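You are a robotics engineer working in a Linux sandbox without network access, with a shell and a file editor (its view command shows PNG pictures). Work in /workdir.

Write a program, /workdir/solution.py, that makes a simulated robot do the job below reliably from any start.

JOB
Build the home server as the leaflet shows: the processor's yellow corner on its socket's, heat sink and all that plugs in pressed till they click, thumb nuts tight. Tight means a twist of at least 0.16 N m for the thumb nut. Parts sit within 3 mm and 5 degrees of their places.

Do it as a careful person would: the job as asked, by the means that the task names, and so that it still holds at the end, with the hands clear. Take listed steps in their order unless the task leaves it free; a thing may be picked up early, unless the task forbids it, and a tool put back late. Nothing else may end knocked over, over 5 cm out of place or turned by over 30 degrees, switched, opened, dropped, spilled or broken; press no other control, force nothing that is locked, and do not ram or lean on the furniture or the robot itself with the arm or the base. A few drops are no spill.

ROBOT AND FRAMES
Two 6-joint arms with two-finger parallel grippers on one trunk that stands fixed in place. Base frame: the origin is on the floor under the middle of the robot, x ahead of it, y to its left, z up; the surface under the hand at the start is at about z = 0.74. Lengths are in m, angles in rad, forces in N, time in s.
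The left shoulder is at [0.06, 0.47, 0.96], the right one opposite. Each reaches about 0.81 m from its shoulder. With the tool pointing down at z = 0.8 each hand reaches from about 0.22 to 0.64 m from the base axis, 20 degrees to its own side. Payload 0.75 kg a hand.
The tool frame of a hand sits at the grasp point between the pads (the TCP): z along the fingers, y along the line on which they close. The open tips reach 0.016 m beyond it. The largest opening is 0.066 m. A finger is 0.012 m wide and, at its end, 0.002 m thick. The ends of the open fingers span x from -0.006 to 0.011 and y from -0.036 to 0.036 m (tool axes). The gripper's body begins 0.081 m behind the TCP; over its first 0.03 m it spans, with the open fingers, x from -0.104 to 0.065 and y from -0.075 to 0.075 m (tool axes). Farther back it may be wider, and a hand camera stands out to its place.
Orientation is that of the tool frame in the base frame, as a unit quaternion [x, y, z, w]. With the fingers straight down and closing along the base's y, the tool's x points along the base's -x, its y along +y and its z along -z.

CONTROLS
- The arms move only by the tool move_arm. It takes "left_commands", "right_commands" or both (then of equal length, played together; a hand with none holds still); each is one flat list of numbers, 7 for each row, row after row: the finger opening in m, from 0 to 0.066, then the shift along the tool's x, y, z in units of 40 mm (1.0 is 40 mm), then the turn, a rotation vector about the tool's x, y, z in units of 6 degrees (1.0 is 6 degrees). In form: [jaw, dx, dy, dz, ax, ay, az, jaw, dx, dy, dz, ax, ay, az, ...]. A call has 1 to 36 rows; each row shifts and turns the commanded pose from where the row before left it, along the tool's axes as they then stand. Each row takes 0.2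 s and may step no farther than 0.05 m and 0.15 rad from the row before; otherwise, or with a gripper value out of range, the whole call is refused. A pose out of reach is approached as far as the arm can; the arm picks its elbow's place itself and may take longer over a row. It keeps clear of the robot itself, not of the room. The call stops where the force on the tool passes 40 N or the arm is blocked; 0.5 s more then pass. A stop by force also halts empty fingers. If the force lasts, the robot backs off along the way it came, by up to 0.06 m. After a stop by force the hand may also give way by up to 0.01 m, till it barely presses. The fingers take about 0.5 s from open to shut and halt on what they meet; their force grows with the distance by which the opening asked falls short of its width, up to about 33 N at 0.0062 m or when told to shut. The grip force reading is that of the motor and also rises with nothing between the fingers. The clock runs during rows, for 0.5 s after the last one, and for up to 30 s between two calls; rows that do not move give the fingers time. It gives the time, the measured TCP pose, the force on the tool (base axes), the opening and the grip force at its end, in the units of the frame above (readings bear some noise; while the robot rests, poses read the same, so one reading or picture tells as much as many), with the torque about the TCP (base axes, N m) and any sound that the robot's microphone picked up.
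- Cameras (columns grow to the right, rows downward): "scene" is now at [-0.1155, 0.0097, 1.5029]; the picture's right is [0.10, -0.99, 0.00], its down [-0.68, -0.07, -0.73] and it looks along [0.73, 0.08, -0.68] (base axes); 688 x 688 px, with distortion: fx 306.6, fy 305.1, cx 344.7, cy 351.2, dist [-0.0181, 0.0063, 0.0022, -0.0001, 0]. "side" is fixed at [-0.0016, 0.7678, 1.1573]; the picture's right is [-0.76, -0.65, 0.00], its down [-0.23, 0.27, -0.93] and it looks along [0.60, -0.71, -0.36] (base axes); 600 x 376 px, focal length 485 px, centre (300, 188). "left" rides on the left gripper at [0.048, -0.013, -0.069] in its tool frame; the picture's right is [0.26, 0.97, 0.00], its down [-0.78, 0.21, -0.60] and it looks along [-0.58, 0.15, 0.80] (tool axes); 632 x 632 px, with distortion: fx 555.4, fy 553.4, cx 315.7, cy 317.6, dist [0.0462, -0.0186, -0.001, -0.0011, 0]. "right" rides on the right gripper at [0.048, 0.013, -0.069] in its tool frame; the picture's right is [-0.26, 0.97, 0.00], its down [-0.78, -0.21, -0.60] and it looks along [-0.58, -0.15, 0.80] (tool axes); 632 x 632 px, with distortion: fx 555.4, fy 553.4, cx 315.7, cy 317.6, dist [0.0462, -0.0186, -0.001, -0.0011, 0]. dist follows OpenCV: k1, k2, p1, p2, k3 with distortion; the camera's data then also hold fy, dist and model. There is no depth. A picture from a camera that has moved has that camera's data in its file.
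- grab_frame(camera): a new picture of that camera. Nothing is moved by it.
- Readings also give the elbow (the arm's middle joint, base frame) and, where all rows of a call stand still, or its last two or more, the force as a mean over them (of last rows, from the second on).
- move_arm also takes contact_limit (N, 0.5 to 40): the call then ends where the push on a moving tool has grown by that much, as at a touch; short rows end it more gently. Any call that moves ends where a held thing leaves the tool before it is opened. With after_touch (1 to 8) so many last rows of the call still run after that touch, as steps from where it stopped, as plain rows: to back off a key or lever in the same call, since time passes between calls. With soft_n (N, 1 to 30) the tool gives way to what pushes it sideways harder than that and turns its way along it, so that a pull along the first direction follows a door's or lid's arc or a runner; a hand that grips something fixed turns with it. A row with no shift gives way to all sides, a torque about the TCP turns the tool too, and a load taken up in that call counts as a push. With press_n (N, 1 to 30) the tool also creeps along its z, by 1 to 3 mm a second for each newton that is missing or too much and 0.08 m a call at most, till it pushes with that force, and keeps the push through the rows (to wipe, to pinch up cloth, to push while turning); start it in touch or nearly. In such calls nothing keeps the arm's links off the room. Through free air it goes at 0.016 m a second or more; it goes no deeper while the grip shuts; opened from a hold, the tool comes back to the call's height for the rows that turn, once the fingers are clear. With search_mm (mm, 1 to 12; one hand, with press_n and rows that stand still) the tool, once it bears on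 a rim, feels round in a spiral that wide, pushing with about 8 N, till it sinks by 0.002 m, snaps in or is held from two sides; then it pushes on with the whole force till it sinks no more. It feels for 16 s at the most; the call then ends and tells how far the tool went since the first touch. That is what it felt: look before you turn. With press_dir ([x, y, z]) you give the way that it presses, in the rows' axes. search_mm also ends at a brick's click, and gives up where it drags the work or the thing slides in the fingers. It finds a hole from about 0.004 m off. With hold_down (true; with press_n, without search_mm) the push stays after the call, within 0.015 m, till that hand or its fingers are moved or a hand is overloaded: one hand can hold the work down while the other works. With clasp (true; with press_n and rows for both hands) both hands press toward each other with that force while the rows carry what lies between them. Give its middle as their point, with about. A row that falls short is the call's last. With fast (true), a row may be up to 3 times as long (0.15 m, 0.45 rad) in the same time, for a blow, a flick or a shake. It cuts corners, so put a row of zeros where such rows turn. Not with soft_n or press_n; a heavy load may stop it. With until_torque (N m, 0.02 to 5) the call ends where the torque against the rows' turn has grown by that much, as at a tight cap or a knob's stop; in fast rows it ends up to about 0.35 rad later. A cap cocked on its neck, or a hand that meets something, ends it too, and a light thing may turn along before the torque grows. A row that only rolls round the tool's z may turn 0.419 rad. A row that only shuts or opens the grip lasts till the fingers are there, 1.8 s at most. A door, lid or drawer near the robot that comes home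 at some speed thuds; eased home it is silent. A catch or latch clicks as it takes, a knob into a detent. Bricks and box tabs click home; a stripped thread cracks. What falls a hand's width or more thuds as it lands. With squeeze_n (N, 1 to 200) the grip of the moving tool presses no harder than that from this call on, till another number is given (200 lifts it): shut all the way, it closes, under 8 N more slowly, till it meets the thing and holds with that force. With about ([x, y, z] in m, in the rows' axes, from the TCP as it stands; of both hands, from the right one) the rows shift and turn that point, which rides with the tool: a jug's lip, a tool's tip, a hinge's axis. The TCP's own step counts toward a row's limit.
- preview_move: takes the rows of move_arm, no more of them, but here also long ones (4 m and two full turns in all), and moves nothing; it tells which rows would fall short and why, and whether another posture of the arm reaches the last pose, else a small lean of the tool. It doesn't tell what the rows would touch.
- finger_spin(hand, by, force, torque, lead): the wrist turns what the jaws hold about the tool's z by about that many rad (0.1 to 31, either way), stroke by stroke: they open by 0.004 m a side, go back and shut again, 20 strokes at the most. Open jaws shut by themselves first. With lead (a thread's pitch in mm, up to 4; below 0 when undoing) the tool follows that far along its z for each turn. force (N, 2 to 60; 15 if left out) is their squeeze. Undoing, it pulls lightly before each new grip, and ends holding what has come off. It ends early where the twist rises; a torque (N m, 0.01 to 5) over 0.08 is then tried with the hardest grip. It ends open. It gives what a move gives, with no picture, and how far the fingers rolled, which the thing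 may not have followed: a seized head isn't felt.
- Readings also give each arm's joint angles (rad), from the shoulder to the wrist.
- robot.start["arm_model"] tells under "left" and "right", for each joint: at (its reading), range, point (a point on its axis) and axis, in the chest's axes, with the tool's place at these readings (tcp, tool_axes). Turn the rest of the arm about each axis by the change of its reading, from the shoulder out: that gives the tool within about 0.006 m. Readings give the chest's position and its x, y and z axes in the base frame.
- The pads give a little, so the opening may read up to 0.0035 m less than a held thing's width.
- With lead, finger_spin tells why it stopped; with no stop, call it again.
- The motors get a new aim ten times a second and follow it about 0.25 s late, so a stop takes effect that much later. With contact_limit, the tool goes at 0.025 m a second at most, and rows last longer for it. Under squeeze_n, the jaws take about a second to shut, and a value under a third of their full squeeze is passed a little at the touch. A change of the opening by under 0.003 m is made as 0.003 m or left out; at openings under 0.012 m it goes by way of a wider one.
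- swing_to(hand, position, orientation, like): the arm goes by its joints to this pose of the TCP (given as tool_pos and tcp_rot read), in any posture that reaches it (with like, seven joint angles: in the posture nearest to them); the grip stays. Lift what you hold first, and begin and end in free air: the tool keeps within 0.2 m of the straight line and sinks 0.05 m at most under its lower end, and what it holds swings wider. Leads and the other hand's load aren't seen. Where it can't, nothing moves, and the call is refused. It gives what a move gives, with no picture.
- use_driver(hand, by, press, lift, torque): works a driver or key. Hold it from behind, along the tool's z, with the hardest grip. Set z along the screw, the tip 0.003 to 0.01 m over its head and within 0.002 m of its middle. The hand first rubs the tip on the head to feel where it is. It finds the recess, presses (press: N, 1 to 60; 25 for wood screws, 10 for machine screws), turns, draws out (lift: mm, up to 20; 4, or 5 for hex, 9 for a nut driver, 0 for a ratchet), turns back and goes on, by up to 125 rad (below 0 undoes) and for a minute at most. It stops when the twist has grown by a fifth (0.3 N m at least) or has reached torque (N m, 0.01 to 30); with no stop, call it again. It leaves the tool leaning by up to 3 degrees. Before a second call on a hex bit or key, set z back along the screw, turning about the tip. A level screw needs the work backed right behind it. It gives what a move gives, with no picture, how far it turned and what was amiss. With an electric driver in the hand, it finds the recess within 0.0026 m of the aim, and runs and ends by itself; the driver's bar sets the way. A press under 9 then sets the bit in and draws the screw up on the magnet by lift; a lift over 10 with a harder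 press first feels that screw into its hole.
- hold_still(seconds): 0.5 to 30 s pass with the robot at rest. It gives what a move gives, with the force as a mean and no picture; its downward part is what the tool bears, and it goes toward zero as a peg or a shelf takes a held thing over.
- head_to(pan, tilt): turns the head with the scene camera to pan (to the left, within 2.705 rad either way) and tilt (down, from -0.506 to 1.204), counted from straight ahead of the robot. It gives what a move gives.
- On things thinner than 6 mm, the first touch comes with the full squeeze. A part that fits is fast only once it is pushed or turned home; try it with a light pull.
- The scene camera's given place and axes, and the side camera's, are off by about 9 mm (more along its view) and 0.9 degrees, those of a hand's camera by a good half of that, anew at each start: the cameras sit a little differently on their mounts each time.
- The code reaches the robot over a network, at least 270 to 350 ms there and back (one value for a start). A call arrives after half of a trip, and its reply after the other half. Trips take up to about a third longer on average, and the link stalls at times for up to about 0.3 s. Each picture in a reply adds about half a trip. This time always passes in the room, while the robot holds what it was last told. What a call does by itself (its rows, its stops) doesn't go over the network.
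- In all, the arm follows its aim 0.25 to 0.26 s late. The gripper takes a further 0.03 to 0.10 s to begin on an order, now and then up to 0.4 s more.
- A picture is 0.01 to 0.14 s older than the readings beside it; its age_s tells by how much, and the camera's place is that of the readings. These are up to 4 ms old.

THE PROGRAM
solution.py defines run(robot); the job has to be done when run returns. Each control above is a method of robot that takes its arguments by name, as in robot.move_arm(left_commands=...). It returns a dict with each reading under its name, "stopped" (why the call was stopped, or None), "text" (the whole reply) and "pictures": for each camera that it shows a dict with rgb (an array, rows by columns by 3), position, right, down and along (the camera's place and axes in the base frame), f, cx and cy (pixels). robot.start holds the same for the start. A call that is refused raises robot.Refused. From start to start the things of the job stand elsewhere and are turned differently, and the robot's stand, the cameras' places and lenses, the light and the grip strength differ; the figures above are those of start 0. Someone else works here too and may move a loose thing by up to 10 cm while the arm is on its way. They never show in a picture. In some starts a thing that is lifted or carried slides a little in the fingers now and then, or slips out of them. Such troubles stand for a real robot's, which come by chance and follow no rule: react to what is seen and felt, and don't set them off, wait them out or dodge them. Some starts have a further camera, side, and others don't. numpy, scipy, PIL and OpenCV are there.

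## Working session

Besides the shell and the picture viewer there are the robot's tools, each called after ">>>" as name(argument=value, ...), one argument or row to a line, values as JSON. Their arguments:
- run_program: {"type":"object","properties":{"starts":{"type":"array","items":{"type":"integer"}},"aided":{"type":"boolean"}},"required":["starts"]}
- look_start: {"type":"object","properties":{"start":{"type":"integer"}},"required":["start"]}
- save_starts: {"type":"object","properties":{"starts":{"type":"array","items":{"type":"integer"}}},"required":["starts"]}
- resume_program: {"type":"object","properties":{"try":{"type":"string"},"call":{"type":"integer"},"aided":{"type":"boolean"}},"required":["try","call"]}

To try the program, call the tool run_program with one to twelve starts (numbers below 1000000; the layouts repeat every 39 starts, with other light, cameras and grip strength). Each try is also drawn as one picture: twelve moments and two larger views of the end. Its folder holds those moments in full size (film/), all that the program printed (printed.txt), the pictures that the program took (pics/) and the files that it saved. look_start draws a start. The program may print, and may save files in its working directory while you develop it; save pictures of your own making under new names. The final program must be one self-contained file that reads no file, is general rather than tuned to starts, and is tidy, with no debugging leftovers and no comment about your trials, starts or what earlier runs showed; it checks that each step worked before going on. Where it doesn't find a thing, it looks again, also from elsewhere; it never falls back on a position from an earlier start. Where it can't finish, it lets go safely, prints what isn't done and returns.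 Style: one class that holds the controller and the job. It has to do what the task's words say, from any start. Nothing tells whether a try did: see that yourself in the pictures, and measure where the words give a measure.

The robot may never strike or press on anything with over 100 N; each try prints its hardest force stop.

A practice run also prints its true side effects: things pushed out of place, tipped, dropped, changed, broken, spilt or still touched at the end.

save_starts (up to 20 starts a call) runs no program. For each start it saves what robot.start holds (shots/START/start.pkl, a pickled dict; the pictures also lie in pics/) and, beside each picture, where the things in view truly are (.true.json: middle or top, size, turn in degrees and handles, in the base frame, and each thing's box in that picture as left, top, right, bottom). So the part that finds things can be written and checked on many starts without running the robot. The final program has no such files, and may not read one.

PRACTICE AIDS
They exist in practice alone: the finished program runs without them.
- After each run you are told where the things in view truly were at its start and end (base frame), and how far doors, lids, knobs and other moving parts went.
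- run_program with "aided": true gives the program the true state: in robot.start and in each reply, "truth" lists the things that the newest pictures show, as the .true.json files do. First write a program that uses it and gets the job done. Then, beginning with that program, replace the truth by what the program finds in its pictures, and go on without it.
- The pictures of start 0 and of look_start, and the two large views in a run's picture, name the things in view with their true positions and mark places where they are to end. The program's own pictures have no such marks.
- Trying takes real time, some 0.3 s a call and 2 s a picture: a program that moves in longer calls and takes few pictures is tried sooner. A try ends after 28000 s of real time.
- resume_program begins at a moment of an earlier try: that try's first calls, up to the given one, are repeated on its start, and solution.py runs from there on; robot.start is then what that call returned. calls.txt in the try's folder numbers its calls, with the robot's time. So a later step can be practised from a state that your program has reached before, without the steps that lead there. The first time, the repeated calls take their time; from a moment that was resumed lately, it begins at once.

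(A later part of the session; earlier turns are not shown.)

```bash
cd /workdir && cat src/50_class.py
```

```text
# ---------------------------------------------------------------- the controller and the job

STIFFNESS = np.array([43.0, 265.0, 227.0, 78.0, 37.0, 10.4])
SAG = np.array([0.0, -0.012, -0.006, 0.0, -0.008, 0.0])
SLACK = np.array([0.008, 0.022, 0.016, 0.004, 0.0, 0.008])
STICKY = np.array([True] * 3 + [False] * 3)
FICKLE = np.array([0.002, 0.004, 0.004])
STEADY = np.array([0.0006, 0.0008, 0.001, 0.002, 0.002, 0.002])
OPEN, NUT_OPENING = 0.066, 0.034
PINCH = np.array([0.003, 0, 0.008])
TIGHT = 0.22
REACH = {"tube": 0.738, "cover": 0.66, "nut": 0.572}
PLAINLY = {"cover": 0.55, "tube": 0.4, "nut": 0.4, "heat sink": 0.4, "processor": 0.4}


class Trouble(Exception):
    """A step did not work out."""


class ServerBuilder:
    """Keeps a joint estimate of the arms' errors and of all the things' poses, and does the job by it."""

    def __init__(self, robot):
        self.robot = robot
        start = robot.start
        self.chain = {side: chain_of(start["arm_model"][side], np.array(start["chest position"])) for side in SIDES}
        self.angles, self.gap, self.force = {}, {}, {}
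        self.note(start)
        self.trend = {side: np.zeros(6) for side in SIDES}
        self.slack = {side: SLACK.copy() for side in SIDES}
        self.sag = {side: SAG.copy() for side in SIDES}
        self.asked = dict(self.angles)
        self.aim = {side: self.angles[side] + SAG for side in SIDES}
        self.jaw = {side: OPEN for side in SIDES}
        self.held = {side: None for side in SIDES}
        self.mounts = {side: [inv(self.tool_read(side)) @ camera_pose(start["pictures"][side])] for side in SIDES}
        names = [f"{side} {what}" for side in SIDES for what in ("joints", "play", "camera")]
        names += ["scene camera", *SHAPES]
        self.index = {name: slice(6 * k, 6 * k + 6) for k, name in enumerate(names)}
        self.cov = np.zeros((6 * len(names), 6 * len(names)))
        self.value, self.parent = {}, {}
        for side in SIDES:
            self.believe(f"{side} joints", np.zeros(6), np.eye(6) * (1.8 * DEG) ** 2)
            self.believe(f"{side} play", np.zeros(6), np.eye(6) * 0.0006 ** 2)
            self.believe(f"{side} camera", self.mounts[side][0], spread_of((5, 5, 5, 0.6, 0.6, 0.6)), side)
        self.nested, self.fitted, self.sought = set(), set(), set()
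        self.cache, self.bound, self.home = {}, {}, {}
        self.stand = skin(STAND, 15)
        self.table_edge = None
        self.heard = ""

    # ------------------------------------------------------------ what is known

    def believe(self, name, value, doubt, parent=None):
        """Starts anew on one entry of the estimate."""
        at = self.index[name]
        self.value[name], self.parent[name] = value, parent
        self.cov[at, :] = self.cov[:, at] = 0
        self.cov[at, at] = doubt

    def loosen(self, name, doubt):
        self.cov[self.index[name], self.index[name]] += doubt

    def true_angles(self, side):
        return self.angles[side] + self.value[f"{side} joints"] + self.value[f"{side} play"]

    def tool_read(self, side):
        return forward(self.chain[side], self.angles[side])

    def where(self, name):
        """The pose of a hand, a camera or a thing in the base frame."""
        if name is None:
            return np.eye(4)
        if name in SIDES:
            return forward(self.chain[name], self.true_angles(name))
        return self.where(self.parent[name]) @ self.value[name]

    def rates(self, name):
        """How that pose twists, in its own frame, with the estimate's errors."""
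        rates = np.zeros((6, len(self.cov)))
        if name in SIDES:
            own = np.kron(np.eye(2), self.where(name)[:3, :3].T) @ jacobian(self.chain[name], self.true_angles(name))
            rates[:, self.index[f"{name} joints"]] = rates[:, self.index[f"{name} play"]] = own
        elif name is not None:
            rates = adjoint(inv(self.value[name])) @ self.rates(self.parent[name])
            rates[:, self.index[name]] += np.eye(6)
        return rates

    def relative(self, name, base):
        pose = inv(self.where(base)) @ self.where(name)
        return pose, self.rates(name) - adjoint(inv(pose)) @ self.rates(base)

    def rests_on(self, name, parent, doubt):
        """Notes that a thing, where it now is, has passed to another support."""
        pose, rates = self.relative(name, parent)
        at, shared = self.index[name], rates @ self.cov
        self.cov[at, :], self.cov[:, at] = shared, shared.T
        self.cov[at, at] = shared @ rates.T + doubt
        self.value[name], self.parent[name] = pose, parent
        self.nested.discard(name)

    def things(self):
        return [name for name in SHAPES if name in self.value]

    def model(self, name):
        """A thing's edge model, with the parts that sit in their places on it."""
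        riders = tuple((part, part in self.fitted) for part in PARTS
                       if part in self.nested and self.parent[part] == name)
        if (name, riders) not in self.cache:
            blocks = list(SHAPES[name])
            for part, fitted in riders:
                blocks += moved(SHAPES[part], PARTS[part]["seat" if fitted else "home"])
            self.cache[name, riders] = solid(blocks, 1.2 if name in PARTS else 2.5)
        return self.cache[name, riders]

    def obstacles(self, ignore=()):
        """Points on all the things that stand about."""
        clouds = [self.stand]
        for name in self.things():
            if name not in ignore and self.parent[name] not in SIDES:
                if name not in self.cache:
                    self.cache[name] = skin(SHAPES[name])
                clouds.append(carry(self.where(name), self.cache[name]))
        return np.concatenate(clouds)

    # ------------------------------------------------------------ looking

    def look(self, camera):
        pic = dict(self.robot.grab_frame(camera=camera)["pictures"][camera])
        pic["camera"] = f"{camera} camera"
        if camera == "scene":
            if pic["camera"] in self.value:
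                self.believe(pic["camera"], self.value[pic["camera"]], spread_of((2, 2, 3, 0.15, 0.15, 0.15)))
            else:
                self.believe(pic["camera"], camera_pose(pic), spread_of((7, 7, 12, 0.8, 0.8, 0.8)))
            return pic
        self.mounts[camera].append(inv(self.tool_read(camera)) @ camera_pose(pic))
        first = self.mounts[camera][0]
        mount = first @ twist(np.median([untwist(inv(first) @ later) for later in self.mounts[camera]], 0))
        self.angles[camera] = self.refined(camera, (camera_pose(pic) @ inv(mount))[:3, 3])
        blur = self.cov[self.index[pic["camera"]], self.index[pic["camera"]]][:3, :3].trace() ** 0.5
        size = 2 * int(7 + 3 * blur / MM) + 1
        pic["hidden"] = cv2.dilate(finger_mask(pic, self.value[pic["camera"]], self.gap[camera]),
                                   cv2.getStructuringElement(cv2.MORPH_ELLIPSE, (size, size)))
        return pic

    def surroundings(self, pic, name):
        """The models of all else that may hide a thing or stand behind it, with their poses in the camera."""
        camera = inv(self.where(pic["camera"]))
        others = [(self.model(thing), camera @ self.where(thing)) for thing in self.things()
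                  if thing not in (name, "clear cover") and thing not in self.nested]
        if name in self.nested:
            self.nested.remove(name)
            others = self.surroundings(pic, name)
            self.nested.add(name)
            return others
        return others + [(solid(hand_blocks(side, self.gap[side])), camera @ self.where(side))
                         for side in SIDES if pic["camera"] != f"{side} camera"]

    def match(self, pic, name, extra=0.0):
        """Fits a thing's model to a picture, starting from the estimate; extra widens the search."""
        pose, rates = self.relative(name, pic["camera"])
        doubt = rates @ self.cov @ rates.T + spread_of((0.12, 0.12, 0.12, 0.04, 0.04, 0.04)) + extra
        found = seek(pic, self.model(name), pose, doubt, self.surroundings(pic, name))
        return {**found, "name": name, "extra": extra, "doubt": doubt, "rates": rates,
                "move": untwist(inv(pose) @ found["pose"])}

    def accept(self, found):
        """Takes a fit into the estimate."""
        self.loosen(found["name"], found["extra"])
        belief = np.linalg.inv(found["doubt"])
        gain = self.cov @ found["rates"].T @ belief
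        left = np.linalg.inv(belief + found["info"])
        self.cov -= gain @ (found["doubt"] - left) @ gain.T
        self.cov = (self.cov + self.cov.T) / 2
        step = gain @ found["move"]
        for name, value in self.value.items():
            part = step[self.index[name]]
            self.value[name] = value @ twist(part) if value.ndim == 2 else value + part

    def see(self, pic, name, widths=(0.0,), least=0.4, enough=0.6):
        """Looks for a thing near where it is thought to be, ever more widely; gives the share of it found, or 0."""
        best = None
        for extra in widths:
            found = self.match(pic, name, extra)
            if found["count"] >= 9 and found["share"] >= (least if best is None else best["share"] + 0.08):
                best = found
                if found["share"] >= enough:
                    break
        if best is None:
            return 0.0
        self.accept(best)
        return best["share"]

    def hunt(self, pic, name, around, radius, least=0.4, swing=np.pi):
        """Searches a picture for a thing that stands within radius of a pose, turned by up to swing either way."""
        parent, before = self.parent[name], (self.value.get(name), self.cov.copy())
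        guesses, step = scan(pic, self.model(name), inv(self.where(pic["camera"])), around, radius,
                             min(swing, np.pi / len(turns_of(name))))
        taken = [self.where(twin)[:2, 3] for twin in self.things() if twin != name and kind_of(twin) == kind_of(name)]
        loose = name in PARTS
        close, best = spread_of((step / MM / 2, step / MM / 2, 1 + 2 * loose, 0.05 + loose, 0.05 + loose, 2)), None
        for guess in guesses:
            if all(norm(guess[:2, 3] - place) > 0.012 for place in taken):
                self.believe(name, inv(self.where(parent)) @ guess, close, parent)
                found = self.match(pic, name)
                if found["count"] >= 12 and found["share"] >= (least if best is None else best["share"]):
                    best = {**found, "guess": self.value[name]}
        if best is None:
            self.value[name], self.cov = before
            if before[0] is None:
                del self.value[name]
            return False
        wide = spread_of((40, 40, 0, 0, 0, 15))
        self.believe(name, best["guess"], close, parent)
        self.accept({**best, "extra": wide, "doubt": best["doubt"] + wide})
        self.nested.discard(name)
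        return True

    def locate(self, pic, name, least=0.4):
        """Looks for a thing where it was and, if it is not plainly there, wherever it may have been pushed to."""
        share = self.see(pic, name, [spread_of((s, s, 0, 0, 0, s / 3)) for s in (0.5, 4)], least, 0.5)
        if share > 0.5:
            return True
        return self.hunt(pic, name, self.where(name), 0.11, max(share + 0.12, 0.45), 30 * DEG) or share > 0

    # ------------------------------------------------------------ moving

    def refined(self, side, place):
        """The joint readings, which are coarse, mended to agree with the tool's place as read."""
        rates = jacobian(self.chain[side], self.angles[side])[:3]
        miss = place - self.tool_read(side)[:3, 3]
        return self.angles[side] + rates.T @ np.linalg.solve(rates @ rates.T + 0.04 ** 2 * np.eye(3), miss)

    def note(self, reply):
        for side in SIDES:
            self.angles[side] = np.array(reply[f"{side}_joint angles"])[JOINTS]
            self.angles[side] = self.refined(side, np.array(reply[f"{side}_tool_pos"]))
            self.gap[side] = reply[f"{side}_finger_gap"]
            self.force[side] = np.array(reply[f"{side}_force"])

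    def call(self, control, **arguments):
        before = dict(self.angles)
        reply = getattr(self.robot, control)(**arguments)
        self.note(reply)
        self.heard += str(reply.get("heard") or "")
        for side in SIDES:
            travel = norm(self.angles[side] - before[side])
            self.believe(f"{side} play", np.zeros(6), np.eye(6) * 0.0006 ** 2)
            self.loosen(f"{side} joints", np.eye(6) * min(travel, 1.0) * 0.0003 ** 2)
        return reply

    def solve(self, side, pose):
        """The readings at which the tool truly is at pose, or None."""
        angles = inverse(self.chain[side], pose)
        return None if angles is None else angles - self.value[f"{side} joints"]

    def play(self, aims, step=0.035, still=1, **options):
        """Leads the arms' commands through lists of joint angles, in rows of at most step (m)."""
        tracks = {side: [self.aim[side]] for side in aims}
        for stage in zip(*aims.values()):
            count = 1
            for side, aim in zip(aims, stage):
                span = tracks[side][-1] + np.linspace(0, 1, 4)[:, None] * (aim - tracks[side][-1])
                moves = [apart(b, a) for a, b in itertools.pairwise(forward(self.chain[side], q) for q in span)]
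                longest = max(max(norm(move[:3]) / step, norm(move[3:]) / min(0.125, 6 * step)) for move in moves)
                count = max(count, int(3 * longest) + 1)
            for side, aim in zip(aims, stage):
                tracks[side] += list(np.linspace(tracks[side][-1], aim, count + 1)[1:])
        rows = {}
        for side, track in tracks.items():
            track += track[-1:] * still
            poses = [forward(self.chain[side], angles) for angles in track]
            rows[side] = [np.r_[self.jaw[side], untwist(inv(a) @ b) / ([0.04] * 3 + [6 * DEG] * 3)]
                          for a, b in itertools.pairwise(poses)]
        total = len(rows[side])
        for first in range(0, total, 36):
            reply = self.call("move_arm", **options, **{f"{side}_commands": np.ravel(part[first:first + 36]).tolist()
                                                        for side, part in rows.items()})
            for side, track in tracks.items():
                self.aim[side] = track[min(first + 36, total)]
                if reply["stopped"]:
                    self.aim[side] = self.angles[side] + self.sag[side]
            if reply["stopped"]:
                break
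        return reply

    def lead(self, side, angles):
        """By how much the commands must run ahead of the joints; the shoulder rubs more as the arm reaches out."""
        reach = norm((forward(self.chain[side], angles)[:3, 3] - self.chain[side]["point"][1])[:2])
        return self.trend[side] * self.slack[side] / 2 * [1, 0.25 + reach / 0.6, 1, 1, 1, 1]

    def aims_for(self, side, postures):
        """Commands that bring the joints to these readings in turn, in spite of their friction."""
        aims, last = [], np.where(STICKY, self.angles[side], self.asked[side])
        for posture in postures:
            moving = np.abs(posture - last) > STEADY
            self.trend[side] = np.where(moving, np.sign(posture - last), self.trend[side])
            last = np.where(moving | ~STICKY, posture, last)
            aims.append(last + self.sag[side] + self.lead(side, last))
        self.asked[side] = last
        return aims

    def drive(self, postures, free=True, **options):
        """Moves the arms through lists of readings; moves that end free of any touch teach sag and friction."""
        before, trends = dict(self.angles), dict(self.trend)
        reply = self.play({side: self.aims_for(side, path) for side, path in postures.items()}, **options)
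        for side in postures if free and not reply["stopped"] else ():
            near = norm(self.asked[side] - before[side]) < 0.15
            beyond = (self.angles[side] - self.asked[side]) * self.trend[side]
            turned = near & STICKY & (trends[side] * self.trend[side] < 0)
            self.slack[side] = np.clip(self.slack[side] - 0.6 * turned * beyond, 0, 2.2 * SLACK)
            sag = self.aim[side] - self.angles[side] - self.lead(side, self.angles[side])
            self.sag[side] = self.sag[side] + np.where(STICKY, 1, 0.4 if near else 0.8) * (sag - self.sag[side])
        return reply

    def learn_friction(self, side):
        """Rocks the big joints to and fro in free air."""
        posture = self.angles[side]
        for way in (1, -1, 1, -1):
            self.drive({side: [posture - way * 0.012 * STICKY]}, still=2)

    def straight(self, side, goal, start=None):
        """The readings along a straight line to goal, or None."""
        start = self.where(side) if start is None else start
        count = int(max(norm(apart(goal, start)[:3]) / 0.012, norm(apart(goal, start)[3:]) / 0.1)) + 1
        path = [self.solve(side, between(start, goal, k / count)) for k in range(1, count + 1)]
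        return None if any(angles is None for angles in path) else path

    def glide(self, side, goal, step=0.015, **options):
        path = self.straight(side, goal)
        if path is None:
            raise Trouble(f"the {side} hand cannot reach that far")
        return self.drive({side: path}, step=step, **options)

    def posture_for(self, side, goal, point, height=1.0 * MM, lean=0.9 * DEG):
        """Readings that put a point of the tool at its place in the pose goal, sparing the joints that stick."""
        scale = np.array([0.5 * MM, 0.5 * MM, height, lean, lean, 0.5 * DEG])
        tool = self.where(side)
        miss = apart(goal @ frame(point), tool @ frame(point)) / scale
        rates = adjoint(frame(-tool[:3, :3] @ point)) @ jacobian(self.chain[side], self.true_angles(side))
        rates /= scale[:, None]
        options = []
        for big in itertools.product((0, 1), repeat=3):
            used = rates * np.r_[big, 1, 1, 1]
            step = np.linalg.solve(used.T @ used + 30 * np.eye(6), used.T @ miss)
            risk = big * FICKLE * np.where(step[:3] * self.trend[side][:3] > 0, 0.35, 1)
            options.append((norm(miss - rates @ step) ** 2 + ((rates[:, :3] * risk) ** 2).sum(), step))
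        return self.angles[side] + min(options, key=lambda option: option[0])[1]

    def settle(self, side, goal, point=(0, 0, 0), within=1.0 * MM, height=1.5 * MM, tries=4):
        """Brings a point of the tool to its place in the pose goal, in free air."""
        for _ in range(tries):
            miss = apart(goal @ frame(point), self.where(side) @ frame(point))
            if norm(miss[:2]) < within and abs(miss[2]) < height and norm(miss[3:]) < 1.3 * DEG:
                return
            self.drive({side: [self.posture_for(side, goal, point, height)]}, step=0.012, still=2)

    def strain(self, side, point, force):
        """By how much the commands must lead the joints for a point of the tool to push with this force."""
        rates = jacobian(self.chain[side], self.true_angles(side))
        return rates.T @ np.r_[force, np.cross(self.where(side)[:3, :3] @ point, force)] / STIFFNESS

    def bear(self, side, goal, point, forces, guided=False, **options):
        """Leads the tool to goal and has its point push with each force in turn, by winding up the joints."""
        aim = self.aims_for(side, [self.posture_for(side, goal, point, *(2 * MM, 0.2 * DEG)[:2 * guided])])[0]
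        aims = [aim + self.strain(side, point, force) for force in forces]
        return self.play({side: aims}, **{"step": 0.012, "still": 2, **options})

    def relax(self, side):
        """Takes the load off a hand where it is."""
        self.trend[side], self.asked[side] = np.zeros(6), self.angles[side]
        self.play({side: [self.angles[side] + self.sag[side]]}, step=0.02)

    def set_jaw(self, side, opening, **options):
        self.jaw[side] = float(np.clip(opening, 0, OPEN))
        return self.call("move_arm", **{f"{side}_commands": [self.jaw[side], 0, 0, 0, 0, 0, 0]}, **options)

    def clearance(self, side, points, gap=None):
        """A function that gives the room round the hand and what it holds, at a pose of the tool."""
        hand = bounds(hand_blocks(side, max(self.gap[side], self.jaw[side]) if gap is None else gap))
        load = self.held[side]
        if load is None:
            return lambda pose: room_around(hand, pose, points)
        boxes, grasp = bounds(SHAPES[load]), self.value[load]
        return lambda pose: min(room_around(hand, pose, points), room_around(boxes, pose @ grasp, points))

    def in_way_of(self, side):
        """Points on all that a hand must keep clear of: the things, the other hand and its load."""
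        blocks, load = hand_blocks(other(side), max(self.gap[other(side)], 0.02)), self.held[other(side)]
        clouds = [self.obstacles(), carry(self.where(other(side)), skin(blocks, 15))]
        return np.concatenate(clouds + ([carry(self.where(load), skin(SHAPES[load]))] if load else []))

    def lifted(self, side, pose, height):
        """Readings that raise the tool from pose to height, drawing it towards its shoulder where they must."""
        inward = self.chain[side]["point"][1] - pose[:3, 3]
        inward *= [1, 1, 0] / np.hypot(*inward[:2])
        path, drawn = [], 0.0
        for rise in np.arange(height - pose[2, 3], 0, -0.015)[::-1]:
            while drawn < 0.2:
                angles = self.solve(side, shifted(pose, UP * rise + inward * drawn))
                if angles is not None:
                    path.append(angles)
                    break
                drawn += 0.002
        return path

    def lift(self, side, by, step=0.015):
        tool = self.where(side)
        return self.drive({side: self.lifted(side, tool, tool[2, 3] + by)}, step=step)

    def route(self, side, goal, end):
        """The lowest clear way to a pose and its readings, end: how much it cuts into the margins, and its readings."""
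        room, start = self.clearance(side, self.in_way_of(side)), self.where(side)
        ends = [(room(pose) - 0.003, pose) for pose in (start, goal)]
        routes = []
        for height in (0, *np.arange(min(start[2, 3], goal[2, 3]) + 0.03, TABLE_Z + 0.4, 0.03)):
            up, down = self.lifted(side, start, height), self.lifted(side, goal, height)[::-1]
            route = up + up[-1:] + down[:1] + down + [end]
            worst = 0.0
            for a, b in itertools.pairwise([self.angles[side], *route]):
                count = int(np.abs((b - a) * [1, 1, 1, 0.5, 0.5, 0.25]).max() / 0.025) + 2
                for angles in np.linspace(a, b, count)[1:]:
                    pose = forward(self.chain[side], angles + self.value[f"{side} joints"])
                    wanted = min(0.028, *(least + 0.4 * norm(apart(pose, near) * [1, 1, 0, 0.1, 0.1, 0.1])
                                          for least, near in ends))
                    worst = max(worst, (wanted - room(pose)) / max(wanted, 0.01))
            routes.append((worst + 0.002 * len(routes), route))
            if worst < 0.1:
                break
        return min(routes, key=lambda option: option[0])

    def travel(self, side, goal):
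        """Takes the tool to a pose in free air, over whatever stands in between."""
        end = self.solve(side, goal)
        if end is None:
            raise Trouble(f"the {side} hand cannot reach that far")
        if np.abs(end - self.angles[side]).max() < 0.02 and abs(self.gap[side] - self.jaw[side]) < 0.003:
            return
        risk, route = self.route(side, goal, end)
        if risk > 0.85:
            raise Trouble(f"the {side} hand has no clear way")
        last = route[-2] if len(route) > 1 else self.angles[side]
        route.insert(-1, end + (last - end) * min(1, 0.03 / max(norm(last - end), 1e-6)))
        if self.drive({side: route}, step=0.025 if self.held[side] else 0.04, still=2)["stopped"]:
            raise Trouble(f"the {side} hand was stopped on its way")

    def park(self, side, aside=0.36):
        self.travel(side, frame((0.36, aside if side == "left" else -aside, TABLE_Z + 0.31), DOWN))

    def view_of(self, side, target, distance, heading, tilt):
        """The tool's pose at which its camera has target in the clear upper part of its picture."""
        axes = rot("z", heading) @ rot("y", -tilt) @ DOWN
        eye = self.value[f"{side} camera"]
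        return frame(target - axes @ carry(eye, np.array([0, -0.28, 0.96]) * distance), axes)

    def vantage(self, side, target, distance, heading=None, tilt=0.0):
        """Takes a hand to where its camera sees target, as nearly from the asked direction as it can."""
        away = target - self.chain[side]["point"][1]
        heading = np.arctan2(away[1], away[0]) if heading is None else heading
        room = self.clearance(side, self.in_way_of(side), None if self.held[side] else OPEN)
        ways = itertools.product(np.arange(-180, 180, 15) * DEG, np.arange(-10, 51, 10) * DEG, (1, 1.2, 1.45))
        for turn, lean, farther in sorted(ways, key=lambda w: abs(w[0]) + 2 * abs(w[1] - tilt) + 2 * w[2]):
            pose = self.view_of(side, target, distance * farther, heading + turn, lean)
            angles = self.solve(side, pose)
            if angles is not None and ease_of(self.chain[side], angles) > 0.15 and room(pose) >= 0.03:
                if not self.held[side] and room(self.where(side)) > 0.01:
                    self.jaw[side] = OPEN
                self.travel(side, pose)
                return True
        return False
```

```bash
cd /workdir && cat src/55_stage.py src/60_parts.py
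```

```text
    # ------------------------------------------------------------ finding the things

    def overview(self):
        """Finds the chassis and the two trays beside it in a picture from the head; gives that picture."""
        for attempt, (pan, tilt) in enumerate(((0, 0), (0, 0.85), (0.2, 0.7), (-0.2, 0.95))):
            for side in SIDES:
                self.park(side, 0.36 + 0.05 * attempt)
            if attempt:
                self.call("head_to", pan=pan, tilt=tilt)
            for name in ("scene camera", "chassis", *TRAYS):
                self.value.pop(name, None)
                self.parent[name] = None
            pic = self.look("scene")
            if self.hunt(pic, "chassis", lying(0.47, 0, 0), 0.22) and all(
                    self.hunt(pic, tray, lying(0.47, self.where("chassis")[1, 3] + aside, 0), 0.2)
                    for tray, aside in zip(TRAYS, (0.28, -0.28))):
                return pic
        raise Trouble("the chassis and its trays are not in sight")

    def near_edge(self, pic):
        """Where the bright table top begins in front of the robot."""
        ahead, aside = np.arange(0.15, 0.5, 0.002), np.arange(-0.4, 0.4, 0.01)
        points = np.stack(np.broadcast_arrays(ahead[:, None], aside, TABLE_Z), -1)
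        uv = pixels(pic, carry(inv(self.where(pic["camera"])), points)).astype(np.float32)
        blue = np.percentile(cv2.remap(smooth(pic, 1.0), uv, None, cv2.INTER_LINEAR)[..., 2], 70, axis=1)
        return ahead[np.argmax(blue > 0.75 * blue.max())]

    def survey(self):
        """Finds the things and the table's edge, and lets each hand learn its errors by looking at them."""
        self.parent.update({name: part["on"] for name, part in PARTS.items()})
        self.nested = set(PARTS) - {"clear cover"}
        pic = self.overview()
        for name, part in PARTS.items():
            self.believe(name, spot(part["home"]), spread_of((0.4, 0.4, 0.2, 0.2, 0.2, 0.4)), part["on"])
        for side, tray, inward in zip(SIDES, TRAYS, (-DEG, DEG)):
            for distance, heading, tilt in ((0.34, 20, 0), (0.25, -80, 0), (0.25, 110, 0), (0.25, 30, 35)):
                if self.vantage(side, self.where(tray)[:3, 3] + 0.03 * UP, distance, heading * inward, tilt * DEG):
                    self.locate(self.look(side), tray)
            self.find(side, "chassis")
            self.learn_friction(side)
            self.park(side)
        self.find("right", "clear cover")
        self.table_edge = self.near_edge(pic)
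        self.home = {name: self.where(name) for name in ("chassis", *TRAYS)}

    def find(self, side, name):
        """Looks for a thing from above, and from other sides if need be, till it is found."""
        place, support = self.where(name)[:3, 3], self.parent[name]
        outward = place - self.chain[side]["point"][1]
        distance = {"chassis": 0.33, "cover": 0.38}.get(kind_of(name), 0.27)
        doubts = [spread_of((s, s, 0, 0, 0, s / 2)) for s in (0.5, 6)]
        for turn, tilt in ((0, 0), (60, 10), (-60, 10)):
            if self.vantage(side, place + 0.02 * UP, distance, np.arctan2(*outward[1::-1]) + turn * DEG, tilt * DEG):
                pic = self.look(side)
                if support:
                    self.locate(pic, support, 0.3)
                share = self.see(pic, name, doubts)
                if share > 0.65 or self.hunt(pic, name, self.where(name), 0.12, max(share + 0.1, 0.45)) or share:
                    if support and share <= 0.65:
                        self.see(pic, name, (0.0, spread_of((2, 2, 6, 5, 5, 1))), enough=1)
                    return
        raise Trouble(f"the {name} is not to be found")

    # ------------------------------------------------------------ sliding the chassis and the trays

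    def holds_on(self, side, name, path, opening):
        """The ways for a hand to hold a thing: how many poses of its path each can follow, a merit, and the grip."""
        riders = [part for part in PARTS if self.parent[part] == name]
        room, passing = (self.clearance(side, points[points[:, 2] > TABLE_Z + 0.015], opening)
                         for points in (self.obstacles(), self.obstacles(ignore=[name, *riders])))
        options = []
        for grip, cost in handles_of(name):
            eases = []
            for pose in path:
                angles = self.solve(side, pose @ grip)
                if angles is None or ease_of(self.chain[side], angles) < 0.15:
                    break
                eases.append(ease_of(self.chain[side], angles))
            approach = [path[0] @ grip @ frame((0, 0, -back)) for back in (0, 0.025, 0.05)]
            merit = self.merit(side, approach, room) if eases else 0
            if merit > 0:
                count = next((k for k in range(len(eases)) if passing(path[k] @ grip) < 0.004), len(eases))
                options.append((count, merit + min(eases) - cost, grip))
        return options

    def choose_holds(self, sides, name, path, opening):
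        """Grips for one hand, or for two that keep apart, and how many poses of the path they can follow."""
        hand = hand_blocks("left", opening)
        boxes, points = bounds(hand), skin(hand, 15)
        teams = itertools.product(*(self.holds_on(side, name, path, opening) for side in sides))
        for team in sorted(teams, key=lambda team: (-min(hold[0] for hold in team), -sum(hold[1] for hold in team))):
            count, grips = min(hold[0] for hold in team), [hold[2] for hold in team]
            if count < min(3, len(path)):
                break
            spans = [(pose @ grips[0] - pose @ grips[-1])[1, 3] for pose in path[:count]]
            left, right = path[0] @ grips[0], path[0] @ grips[-1]
            if len(sides) == 1 or (min(spans) > 0.1 and room_around(boxes, left, carry(right, points)) >= 0.03):
                return count, dict(zip(sides, grips))
        raise Trouble(f"the {name} cannot be taken hold of")

    def haul(self, sides, path):
        """Leads what the hands hold along a path, learning on the way how hard each must pull; ends at a snag."""
        grips = {side: inv(path[0]) @ self.where(side) for side in sides}
        pulls = {side: np.zeros(3) for side in sides}
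        for k, pose in enumerate(path[1:] + path[-1:] * 4, 2):
            postures = {side: self.solve(side, pose @ grips[side]) for side in sides}
            if any(angles is None for angles in postures.values()):
                return
            aims = {side: [self.aims_for(side, [postures[side]])[0] + self.strain(side, PINCH, pulls[side])]
                    for side in sides}
            if self.play(aims, step=0.007, still=0)["stopped"] or min(self.gap[side] for side in sides) < 0.001:
                return
            misses = {side: (carry(pose @ grips[side], PINCH) - carry(self.where(side), PINCH))[:2] for side in sides}
            worst = max(norm(miss) for miss in misses.values())
            if (k >= len(path) and worst < 0.004) or worst > 0.032:
                return
            for side, miss in misses.items():
                give = jacobian(self.chain[side], self.true_angles(side))[:2]
                more = 0.8 * np.linalg.solve(give / STIFFNESS @ give.T, miss)
                pull = pulls[side][:2] + more * min(1, 6 / max(norm(more), 1))
                pulls[side][:2] = pull * min(1, 20 / max(norm(pull), 1))

    def footing(self, sides):
        """A level frame that goes along with what these hands hold."""
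        tools = [self.where(side) for side in sides]
        points = np.array([carry(tool, PINCH) for tool in tools])
        across = points[0] - points[1] if len(sides) == 2 else tools[0][:3, 1]
        return lying(*points.mean(0)[:2], np.arctan2(across[1], across[0]))

    def shove(self, name, *goals):
        """Slides the chassis with both hands, or a tray with one, by way of these poses."""
        sides = SIDES if name == "chassis" else (SIDES[TRAYS.index(name)],)
        path = [self.where(name)]
        for start, goal in itertools.pairwise((path[0], *goals)):
            span = apart(goal, start)
            count = int((norm(span[:2]) + 0.13 * abs(span[5])) / 0.018) + 1
            path += [between(start, goal, k / count) for k in range(1, count + 1)]
        opening = 0.032 if name == "chassis" else 0.014
        for side in SIDES:
            self.park(side)
        count, grips = self.choose_holds(sides, name, path, opening)
        for side in sides:
            self.reach_for(side, name, grips[side], opening)
        for side in sides:
            self.set_jaw(side, 0)
        before = inv(self.footing(sides)) @ self.where(name)
        self.haul(sides, path[:count])
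        for side in sides:
            self.relax(side)
        self.value[name] = self.footing(sides) @ before
        self.loosen(name, spread_of((3, 3, 0, 0, 0, 1.5)))
        for side in sides:
            self.set_jaw(side, opening)
            self.back_off(side)
        for side in sides[::-1]:
            self.park(side)
        self.locate(self.look("scene"), name, 0.3)

    def slide(self, name, goal, within, turn=np.pi):
        """Shoves a thing till it is within this distance and turn of goal."""
        for _ in range(5):
            miss = apart(goal, self.where(name))
            if norm(miss[:2]) < within and abs(miss[5]) < turn:
                return
            self.shove(name, goal)
        raise Trouble(f"the {name} does not slide into place")

    def make_room(self, low, high):
        """Slides the trays outward till the table is clear from y = low to y = high."""
        for name, sign, limit in zip(TRAYS, (1, -1), (high, low)):
            for _ in range(3):
                tray = self.where(name)
                need = sign * (limit - inner_rim(tray, sign))
                if need < 0.006:
                    break
                way = [shifted(tray, (0, sign * (need + 0.006), 0))]
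                if name == "cover tray":
                    self.straighten_cover()
                    if self.home[name][1, 3] - way[0][1, 3] > 0.02:
                        # Out at the table's end the tray only passes along the front, clear of what stands behind.
                        nearer = (min(0, self.table_edge + 0.1 - tray[0, 3]), 0, 0)
                        way = [shifted(tray, nearer), shifted(way[0], nearer)]
                self.shove(name, *way)

    def straighten_cover(self):
        """Lays a cover that hangs over its tray's rim back in the middle."""
        name, home = "clear cover", spot(PARTS["clear cover"]["home"])
        off = untwist(inv(home) @ self.value[name])
        if self.parent[name] == "cover tray" and norm(off[:2]) + 0.1 * abs(wrap(off[5], np.pi)) > 0.018:
            self.park("left")
            self.fetch("right", name, "cover tray", home)
            self.set_down("right", name)

    def within_reach(self, name, chassis, margin=0.0):
        """Whether a part's hand can fit it with the chassis at this pose."""
        kind = kind_of(name)
        place = carry(chassis, np.array(PARTS[name]["seat"]) * MM * (kind in REACH))
        return norm((place - self.chain[hand_for(name)]["point"][1])[:2]) < REACH.get(kind, 0.556) - margin

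    def stage(self, names):
        """Stands the chassis square on the table where the first of these parts, and most after it, are in reach."""
        chassis = self.where("chassis")
        ahead, askew = max(0.365, self.table_edge + 0.1), abs(wrap(yaw_of(chassis) + np.pi / 2))
        if askew < 7 * DEG and -0.02 < chassis[0, 3] - ahead < 0.025 and self.within_reach(names[0], chassis):
            return

        def worth(place):
            served = itertools.takewhile(lambda name: self.within_reach(name, place, 0.007), names)
            return len(list(served)), -abs(place[1, 3] - self.home["chassis"][1, 3])

        work = max((lying(ahead, y, -np.pi / 2, chassis[2, 3]) for y in np.arange(-0.1, 0.14, 0.003)), key=worth)
        low, high = work[1, 3] - 0.124, work[1, 3] + 0.124
        if askew > 22 * DEG:
            aside = max(inner_rim(self.where("cover tray"), -1) + 0.158, work[1, 3] - 0.035)
            pivot = (max(0.4, self.table_edge + 0.15), aside, chassis[2, 3])
            self.make_room(min(low, aside - 0.158), max(high, aside + 0.158))
            self.slide("chassis", frame(pivot, chassis[:3, :3]), 0.012)
            self.slide("chassis", frame(pivot, work[:3, :3]), 0.03, 15 * DEG)
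        self.make_room(low, high)
        self.slide("chassis", work, 0.007, 4 * DEG)

    def tidy_up(self):
        """Slides the trays back to where they stood, with the server between them."""
        astray = [name for name in TRAYS if norm(apart(self.home[name], self.where(name))[:2]) > 0.03]
        rims = [inner_rim(self.home[name], sign) for name, sign in zip(TRAYS, (1, -1))]
        chassis = self.where("chassis")
        if astray and not rims[1] + 0.11 < chassis[1, 3] < rims[0] - 0.11:
            self.slide("chassis", shifted(chassis, (0, np.mean(rims) - chassis[1, 3], 0)), 0.02)
        for name, sign, rim in zip(TRAYS, (1, -1), rims):
            if name in astray:
                short = max(0, sign * (self.where("chassis")[1, 3] - rim) + 0.124)
                goal, tray = shifted(self.home[name], (0, sign * short, 0)), self.where(name)
                self.shove(name, shifted(goal, (tray[0, 3] - goal[0, 3], 0, 0)), goal)
                self.slide(name, goal, 0.018, 15 * DEG)

    # ------------------------------------------------------------ taking a part

    def merit(self, side, poses, room):
        """How well the tool can pass through these poses; below 0 if it cannot."""
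        postures = [self.solve(side, pose) for pose in poses]
        if any(angles is None for angles in postures):
            return -9.0
        ease = min(ease_of(self.chain[side], angles) for angles in postures)
        twisted = max(0.1 * abs(angles[3]) + 0.02 * abs(angles[5]) for angles in postures)
        space = min(room(pose) for pose in poses)
        return min(ease, 0.7) - twisted + min(space, 0.012) / 0.012 if space > 0.002 else space / 0.004 - 1.5

    def choose_grip(self, side, name, place):
        """The best grip for taking a part to place: its merit, the grip, its width, and the place, turned to suit."""
        kind, entry = kind_of(name), PARTS[name]["entry"] * MM
        points = self.obstacles(ignore=(name,))
        if kind == "processor":
            points = points[points[:, 2] > TABLE_Z + 0.027]
        rises = (0.04 * (kind == "tube"), entry / 2, entry + 0.012)
        start, options = self.where(name), []
        for grip, width, cost in grips_of(name):
            room = self.clearance(side, points, width + 0.009)
            taking = [(self.merit(side, (pose, raised(pose, 0.03), pose @ frame((0, 0, -0.04))), room), turn)
                      for turn in turns_of(name) for pose in [start @ turn @ grip]]
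            putting = [(self.merit(side, [raised(place @ turn @ grip, rise) for rise in rises], room), turn)
                       for turn in turns_of(name)]
            (take, first), (put, second) = (max(ways, key=lambda way: way[0]) for ways in (taking, putting))
            options.append((min(take, put) + 0.2 * max(take, put) - cost, min(take, put),
                            first @ grip, width, place @ second @ inv(first)))
        return max(options, key=lambda option: option[0])[1:]

    def reach_for(self, side, name, grip, opening):
        """Takes the open fingers round a thing, after a last look at it from just short of there."""
        kind = kind_of(name)
        standoffs = [self.where(name) @ grip @ frame((0, 0, -back)) for back in (0.06, 0.05, 0.04)]
        self.jaw[side] = opening
        self.travel(side, next((pose for pose in standoffs if self.solve(side, pose) is not None), standoffs[-1]))
        pic = self.look(side)
        shares = [self.see(pic, self.parent[name] or name, [spread_of((1.5, 1.5, 0, 0, 0, 0.4))], 0.35)]
        if name in PARTS:
            shares.append(self.see(pic, name, [spread_of((s, s, 0, 0, 0, s)) for s in (0.3, 3)]))
        if shares[-1] < PLAINLY.get(kind, 0) and name not in self.sought:
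            raise Trouble(f"the {name} is not where it was")
        goal = self.where(name) @ grip
        self.settle(side, goal @ frame((0, 0, -0.032)), within=2 * MM, height=4 * MM)
        fine = kind in (*TRAYS, "processor", "nut")
        self.glide(side, raised(goal, fine * 0.003))
        self.settle(side, goal, within=1.5 * MM, height=0.7 * MM if fine else 2 * MM)
        if norm(apart(goal, self.where(side))[:3]) > 0.006:
            raise Trouble(f"the fingers do not get round the {name}")

    def back_off(self, side, by=0.05):
        """Draws the open fingers straight back."""
        tool = self.where(side)
        path = self.straight(side, tool @ frame((0, 0, -by))) or self.lifted(side, tool, tool[2, 3] + by)
        self.drive({side: path}, step=0.015)

    def play_in_hand(self, name, sigmas):
        to_part = adjoint(inv(self.value[name]))
        return to_part @ spread_of(sigmas) @ to_part.T

    def fetch(self, side, name, support, place):
        """Takes hold of a part with a grip that also suits the place on a support that it is bound for."""
        merit, grip, width, goal = self.choose_grip(side, name, self.where(support) @ place)
        if merit < -2.2:
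            raise Trouble(f"the {side} hand has no good grip on the {name}")
        self.bound[name] = support, inv(self.where(support)) @ goal
        self.reach_for(side, name, grip, width + 0.012)
        self.set_jaw(side, 0)
        if not max(width - 0.004, 0.0015) < self.gap[side] < width + 0.003:
            self.set_jaw(side, width + 0.012)
            raise Trouble(f"the fingers missed the {name}")
        # The pads centre and square the part, but leave it free to slide between them.
        error = untwist(inv(self.where(side)) @ self.where(name) @ grip) * [1, 0, 1, 0, 1, 0]
        self.believe(name, twist(error) @ inv(grip), 0, side)
        self.loosen(name, self.play_in_hand(name, (0.7, 0.3, 0.7, 0.4, 0.6, 0.6)))
        self.nested.discard(name)
        self.held[side] = name
        if not self.entered(name):
            self.lift(side, 0.028, step=0.008)
            self.check_hold(side)

    def check_hold(self, side):
        name = self.held[side]
        if self.gap[side] < max(min(PARTS[name]["size"][:2]) * MM * (kind_of(name) != "cover") - 0.005, 0.0015):
            raise Trouble(f"the {name} has slipped out of the fingers")

    # ------------------------------------------------------------ putting it in its place

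    def goal_of(self, name):
        support, place = self.bound[name]
        return self.where(support) @ place

    def tool_for(self, name, rise):
        """The tool's pose that has the held part this high over its goal."""
        return raised(self.goal_of(name), rise) @ inv(self.value[name])

    def rise_of(self, name):
        return self.where(name)[2, 3] - self.goal_of(name)[2, 3]

    def entered(self, name):
        """Whether a part has got into its guides or onto its post."""
        off = carry(inv(self.where("chassis") @ spot(PARTS[name]["seat"])), self.where(name)[:3, 3])
        return norm(off[:2]) < 0.004 and off[2] < max(PARTS[name]["entry"] * MM - 0.002, 0.002)

    def watch(self, side, name):
        """Takes the idle hand to where its camera sees, from the side, how a part goes in."""
        kind, inward = kind_of(name), -1 if side == "left" else 1
        if kind in REACH:
            distance, heading, tilt = {"tube": (0.3, 50, 25), "cover": (0.36, 60, 20), "nut": (0.32, 90, 40)}[kind]
            target = carry(self.where("chassis"), np.array([*PARTS[name]["seat"][:2], 125]) * MM)
        else:
            distance, heading, tilt = 0.42, 90, 30
            target = self.where("chassis")[:3, 3] + 0.06 * UP
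        if not self.vantage(side, target, distance, inward * heading * DEG, tilt * DEG):
            raise Trouble(f"the {side} hand finds no place to watch from")

    def carry_over(self, side, name):
        """Brings a held part to just over its seat, with the other hand watching."""
        low = self.tool_for(name, PARTS[name]["entry"] * MM + 0.014)
        if kind_of(name) in REACH:
            self.travel(side, low)
            self.watch(other(side), name)
        else:
            over = self.lifted(side, low, self.tool_for(name, 0.145)[2, 3])[-1]
            self.travel(side, forward(self.chain[side], over + self.value[f"{side} joints"]))
        self.check_hold(side)
        if not self.locate(self.look(other(side)), "chassis", 0.3):
            raise Trouble("the chassis is not where it was")
        if norm(apart(self.tool_for(name, PARTS[name]["entry"] * MM + 0.014), self.where(side))[:3]) > 0.02:
            self.travel(side, self.tool_for(name, PARTS[name]["entry"] * MM + 0.014))

    def line_up(self, side, name):
        """Finds out by eye how the part lies in the fingers and where its seat is, and puts the one over the other."""
        kind, entry = kind_of(name), PARTS[name]["entry"] * MM
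        eyes = SIDES if kind == "nut" else (other(side),) if kind in ("card", "tube", "cover") else (side,)
        for rise in (0.006, 0.004):
            self.check_hold(side)
            slides = [self.play_in_hand(name, (s, 0.05, s, 0.05, s, 0.05)) for s in (0.2, 3)]
            for camera in dict.fromkeys((side, *eyes)):
                pic = self.look(camera)
                self.see(pic, "chassis", least=0.33)
                if camera in eyes and not self.see(pic, name, slides, enough=1):
                    self.see(pic, name, [self.play_in_hand(name, (7, 0.1, 7, 0.1, 8, 0.1))], 0.5)
            self.settle(side, self.tool_for(name, entry + rise), self.value[name][:3, 3], rise / 4, 2.5 * MM)

    def push(self, side, name, force, wiggle=0.0, by=0.002):
        """Pushes a held part down its way, with a circling side force of wiggle (N) to free it."""
        forces = [np.array([wiggle * np.cos(a), wiggle * np.sin(a), -force]) for a in np.arange(9) * np.pi / 2]
        self.bear(side, self.tool_for(name, self.rise_of(name) - by), self.value[name][:3, 3],
                  (forces if wiggle else []) + [-force * UP], guided=True)

    def enter(self, side, name):
        """Lines a held part up and feels it into its guides or onto its post."""
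        entry = PARTS[name]["entry"] * MM
        for _ in range(3):
            self.line_up(side, name)
            self.bear(side, self.tool_for(name, entry - 0.004), self.value[name][:3, 3], [0 * UP], step=0.004)
            for force, wiggle in ((4, 0), (4, 2), (None, None)):
                if self.rise_of(name) < max(entry - 0.003, 0.002) + 0.001 * (kind_of(name) == "nut"):
                    return
                if force:
                    self.push(side, name, force, wiggle)
            self.relax(side)
            self.lift(side, 0.014, step=0.008)
            self.loosen(name, self.play_in_hand(name, (1, 0.3, 1, 0.5, 1.5, 0.5)))
        raise Trouble(f"the {name} does not go in")

    def press_home(self, side, name):
        """Pushes a held part straight down, ever harder; tells whether it clicked."""
        for _ in range(4):
            if self.rise_of(name) > 0.009:
                self.push(side, name, 3, by=min(self.rise_of(name) - 0.004, 0.015))
        for force, wiggle in ((10, 0), (18, 0), (25, 0), (25, 3), (31, 0)):
            if "snap" not in self.heard:
                self.push(side, name, force, wiggle)
        return "snap" in self.heard

    def run_down(self, side, name):
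        """Leads a held tube down its post as far as there is room for the hand."""
        hand, points = bounds(hand_blocks(side, self.gap[side] + 0.009)), self.in_way_of(side)
        rise = 0.05
        while rise > 0.006 and self.solve(side, self.tool_for(name, rise - 0.005)) is not None and room_around(
                hand, self.tool_for(name, rise - 0.005), points) > 0.005:
            rise -= 0.005
        self.glide(side, self.tool_for(name, rise), step=0.01, free=False)

    def let_go(self, side, name):
        """Opens the fingers round a part that has got to its goal."""
        self.relax(side)
        self.set_jaw(side, self.gap[side] + 0.009)
        support, place = self.bound[name]
        rise = 0 if kind_of(name) == "tube" else max(0.0, self.rise_of(name))
        self.held[side] = None
        self.believe(name, raised(place, rise), spread_of((1, 1, 2, 1, 1, 1)), support)

    def set_down(self, side, name):
        """Stands a held part on the flat place that it is bound for."""
        self.travel(side, self.tool_for(name, 0.018))
        self.check_hold(side)
        pic = self.look(side)
        self.see(pic, self.bound[name][0], least=0.33)
        self.see(pic, name, [self.play_in_hand(name, (s, 0.05, s, 0.05, s, 0.05)) for s in (0.2, 3)])
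        self.settle(side, self.tool_for(name, 0.006), self.value[name][:3, 3], 2 * MM, 2.5 * MM)
        self.push(side, name, 2, by=self.rise_of(name))
        self.let_go(side, name)
        self.believe(name, self.bound[name][1], spread_of((2, 2, 0.5, 0.3, 0.3, 2)), self.bound[name][0])
        self.lift(side, 0.035)

    def sits(self, camera, name):
        """Looks whether a part is in its seat."""
        pic = self.look(camera)
        self.see(pic, "chassis", least=0.33)
        seen = self.see(pic, name, (0.0, spread_of((2, 2, 3, 3, 3, 3))), 0.33)
        off = untwist(inv(self.goal_of(name)) @ self.where(name))
        return seen > 0 and norm(off[:3]) < 0.0027 and norm(off[3:5]) < 4.5 * DEG
```

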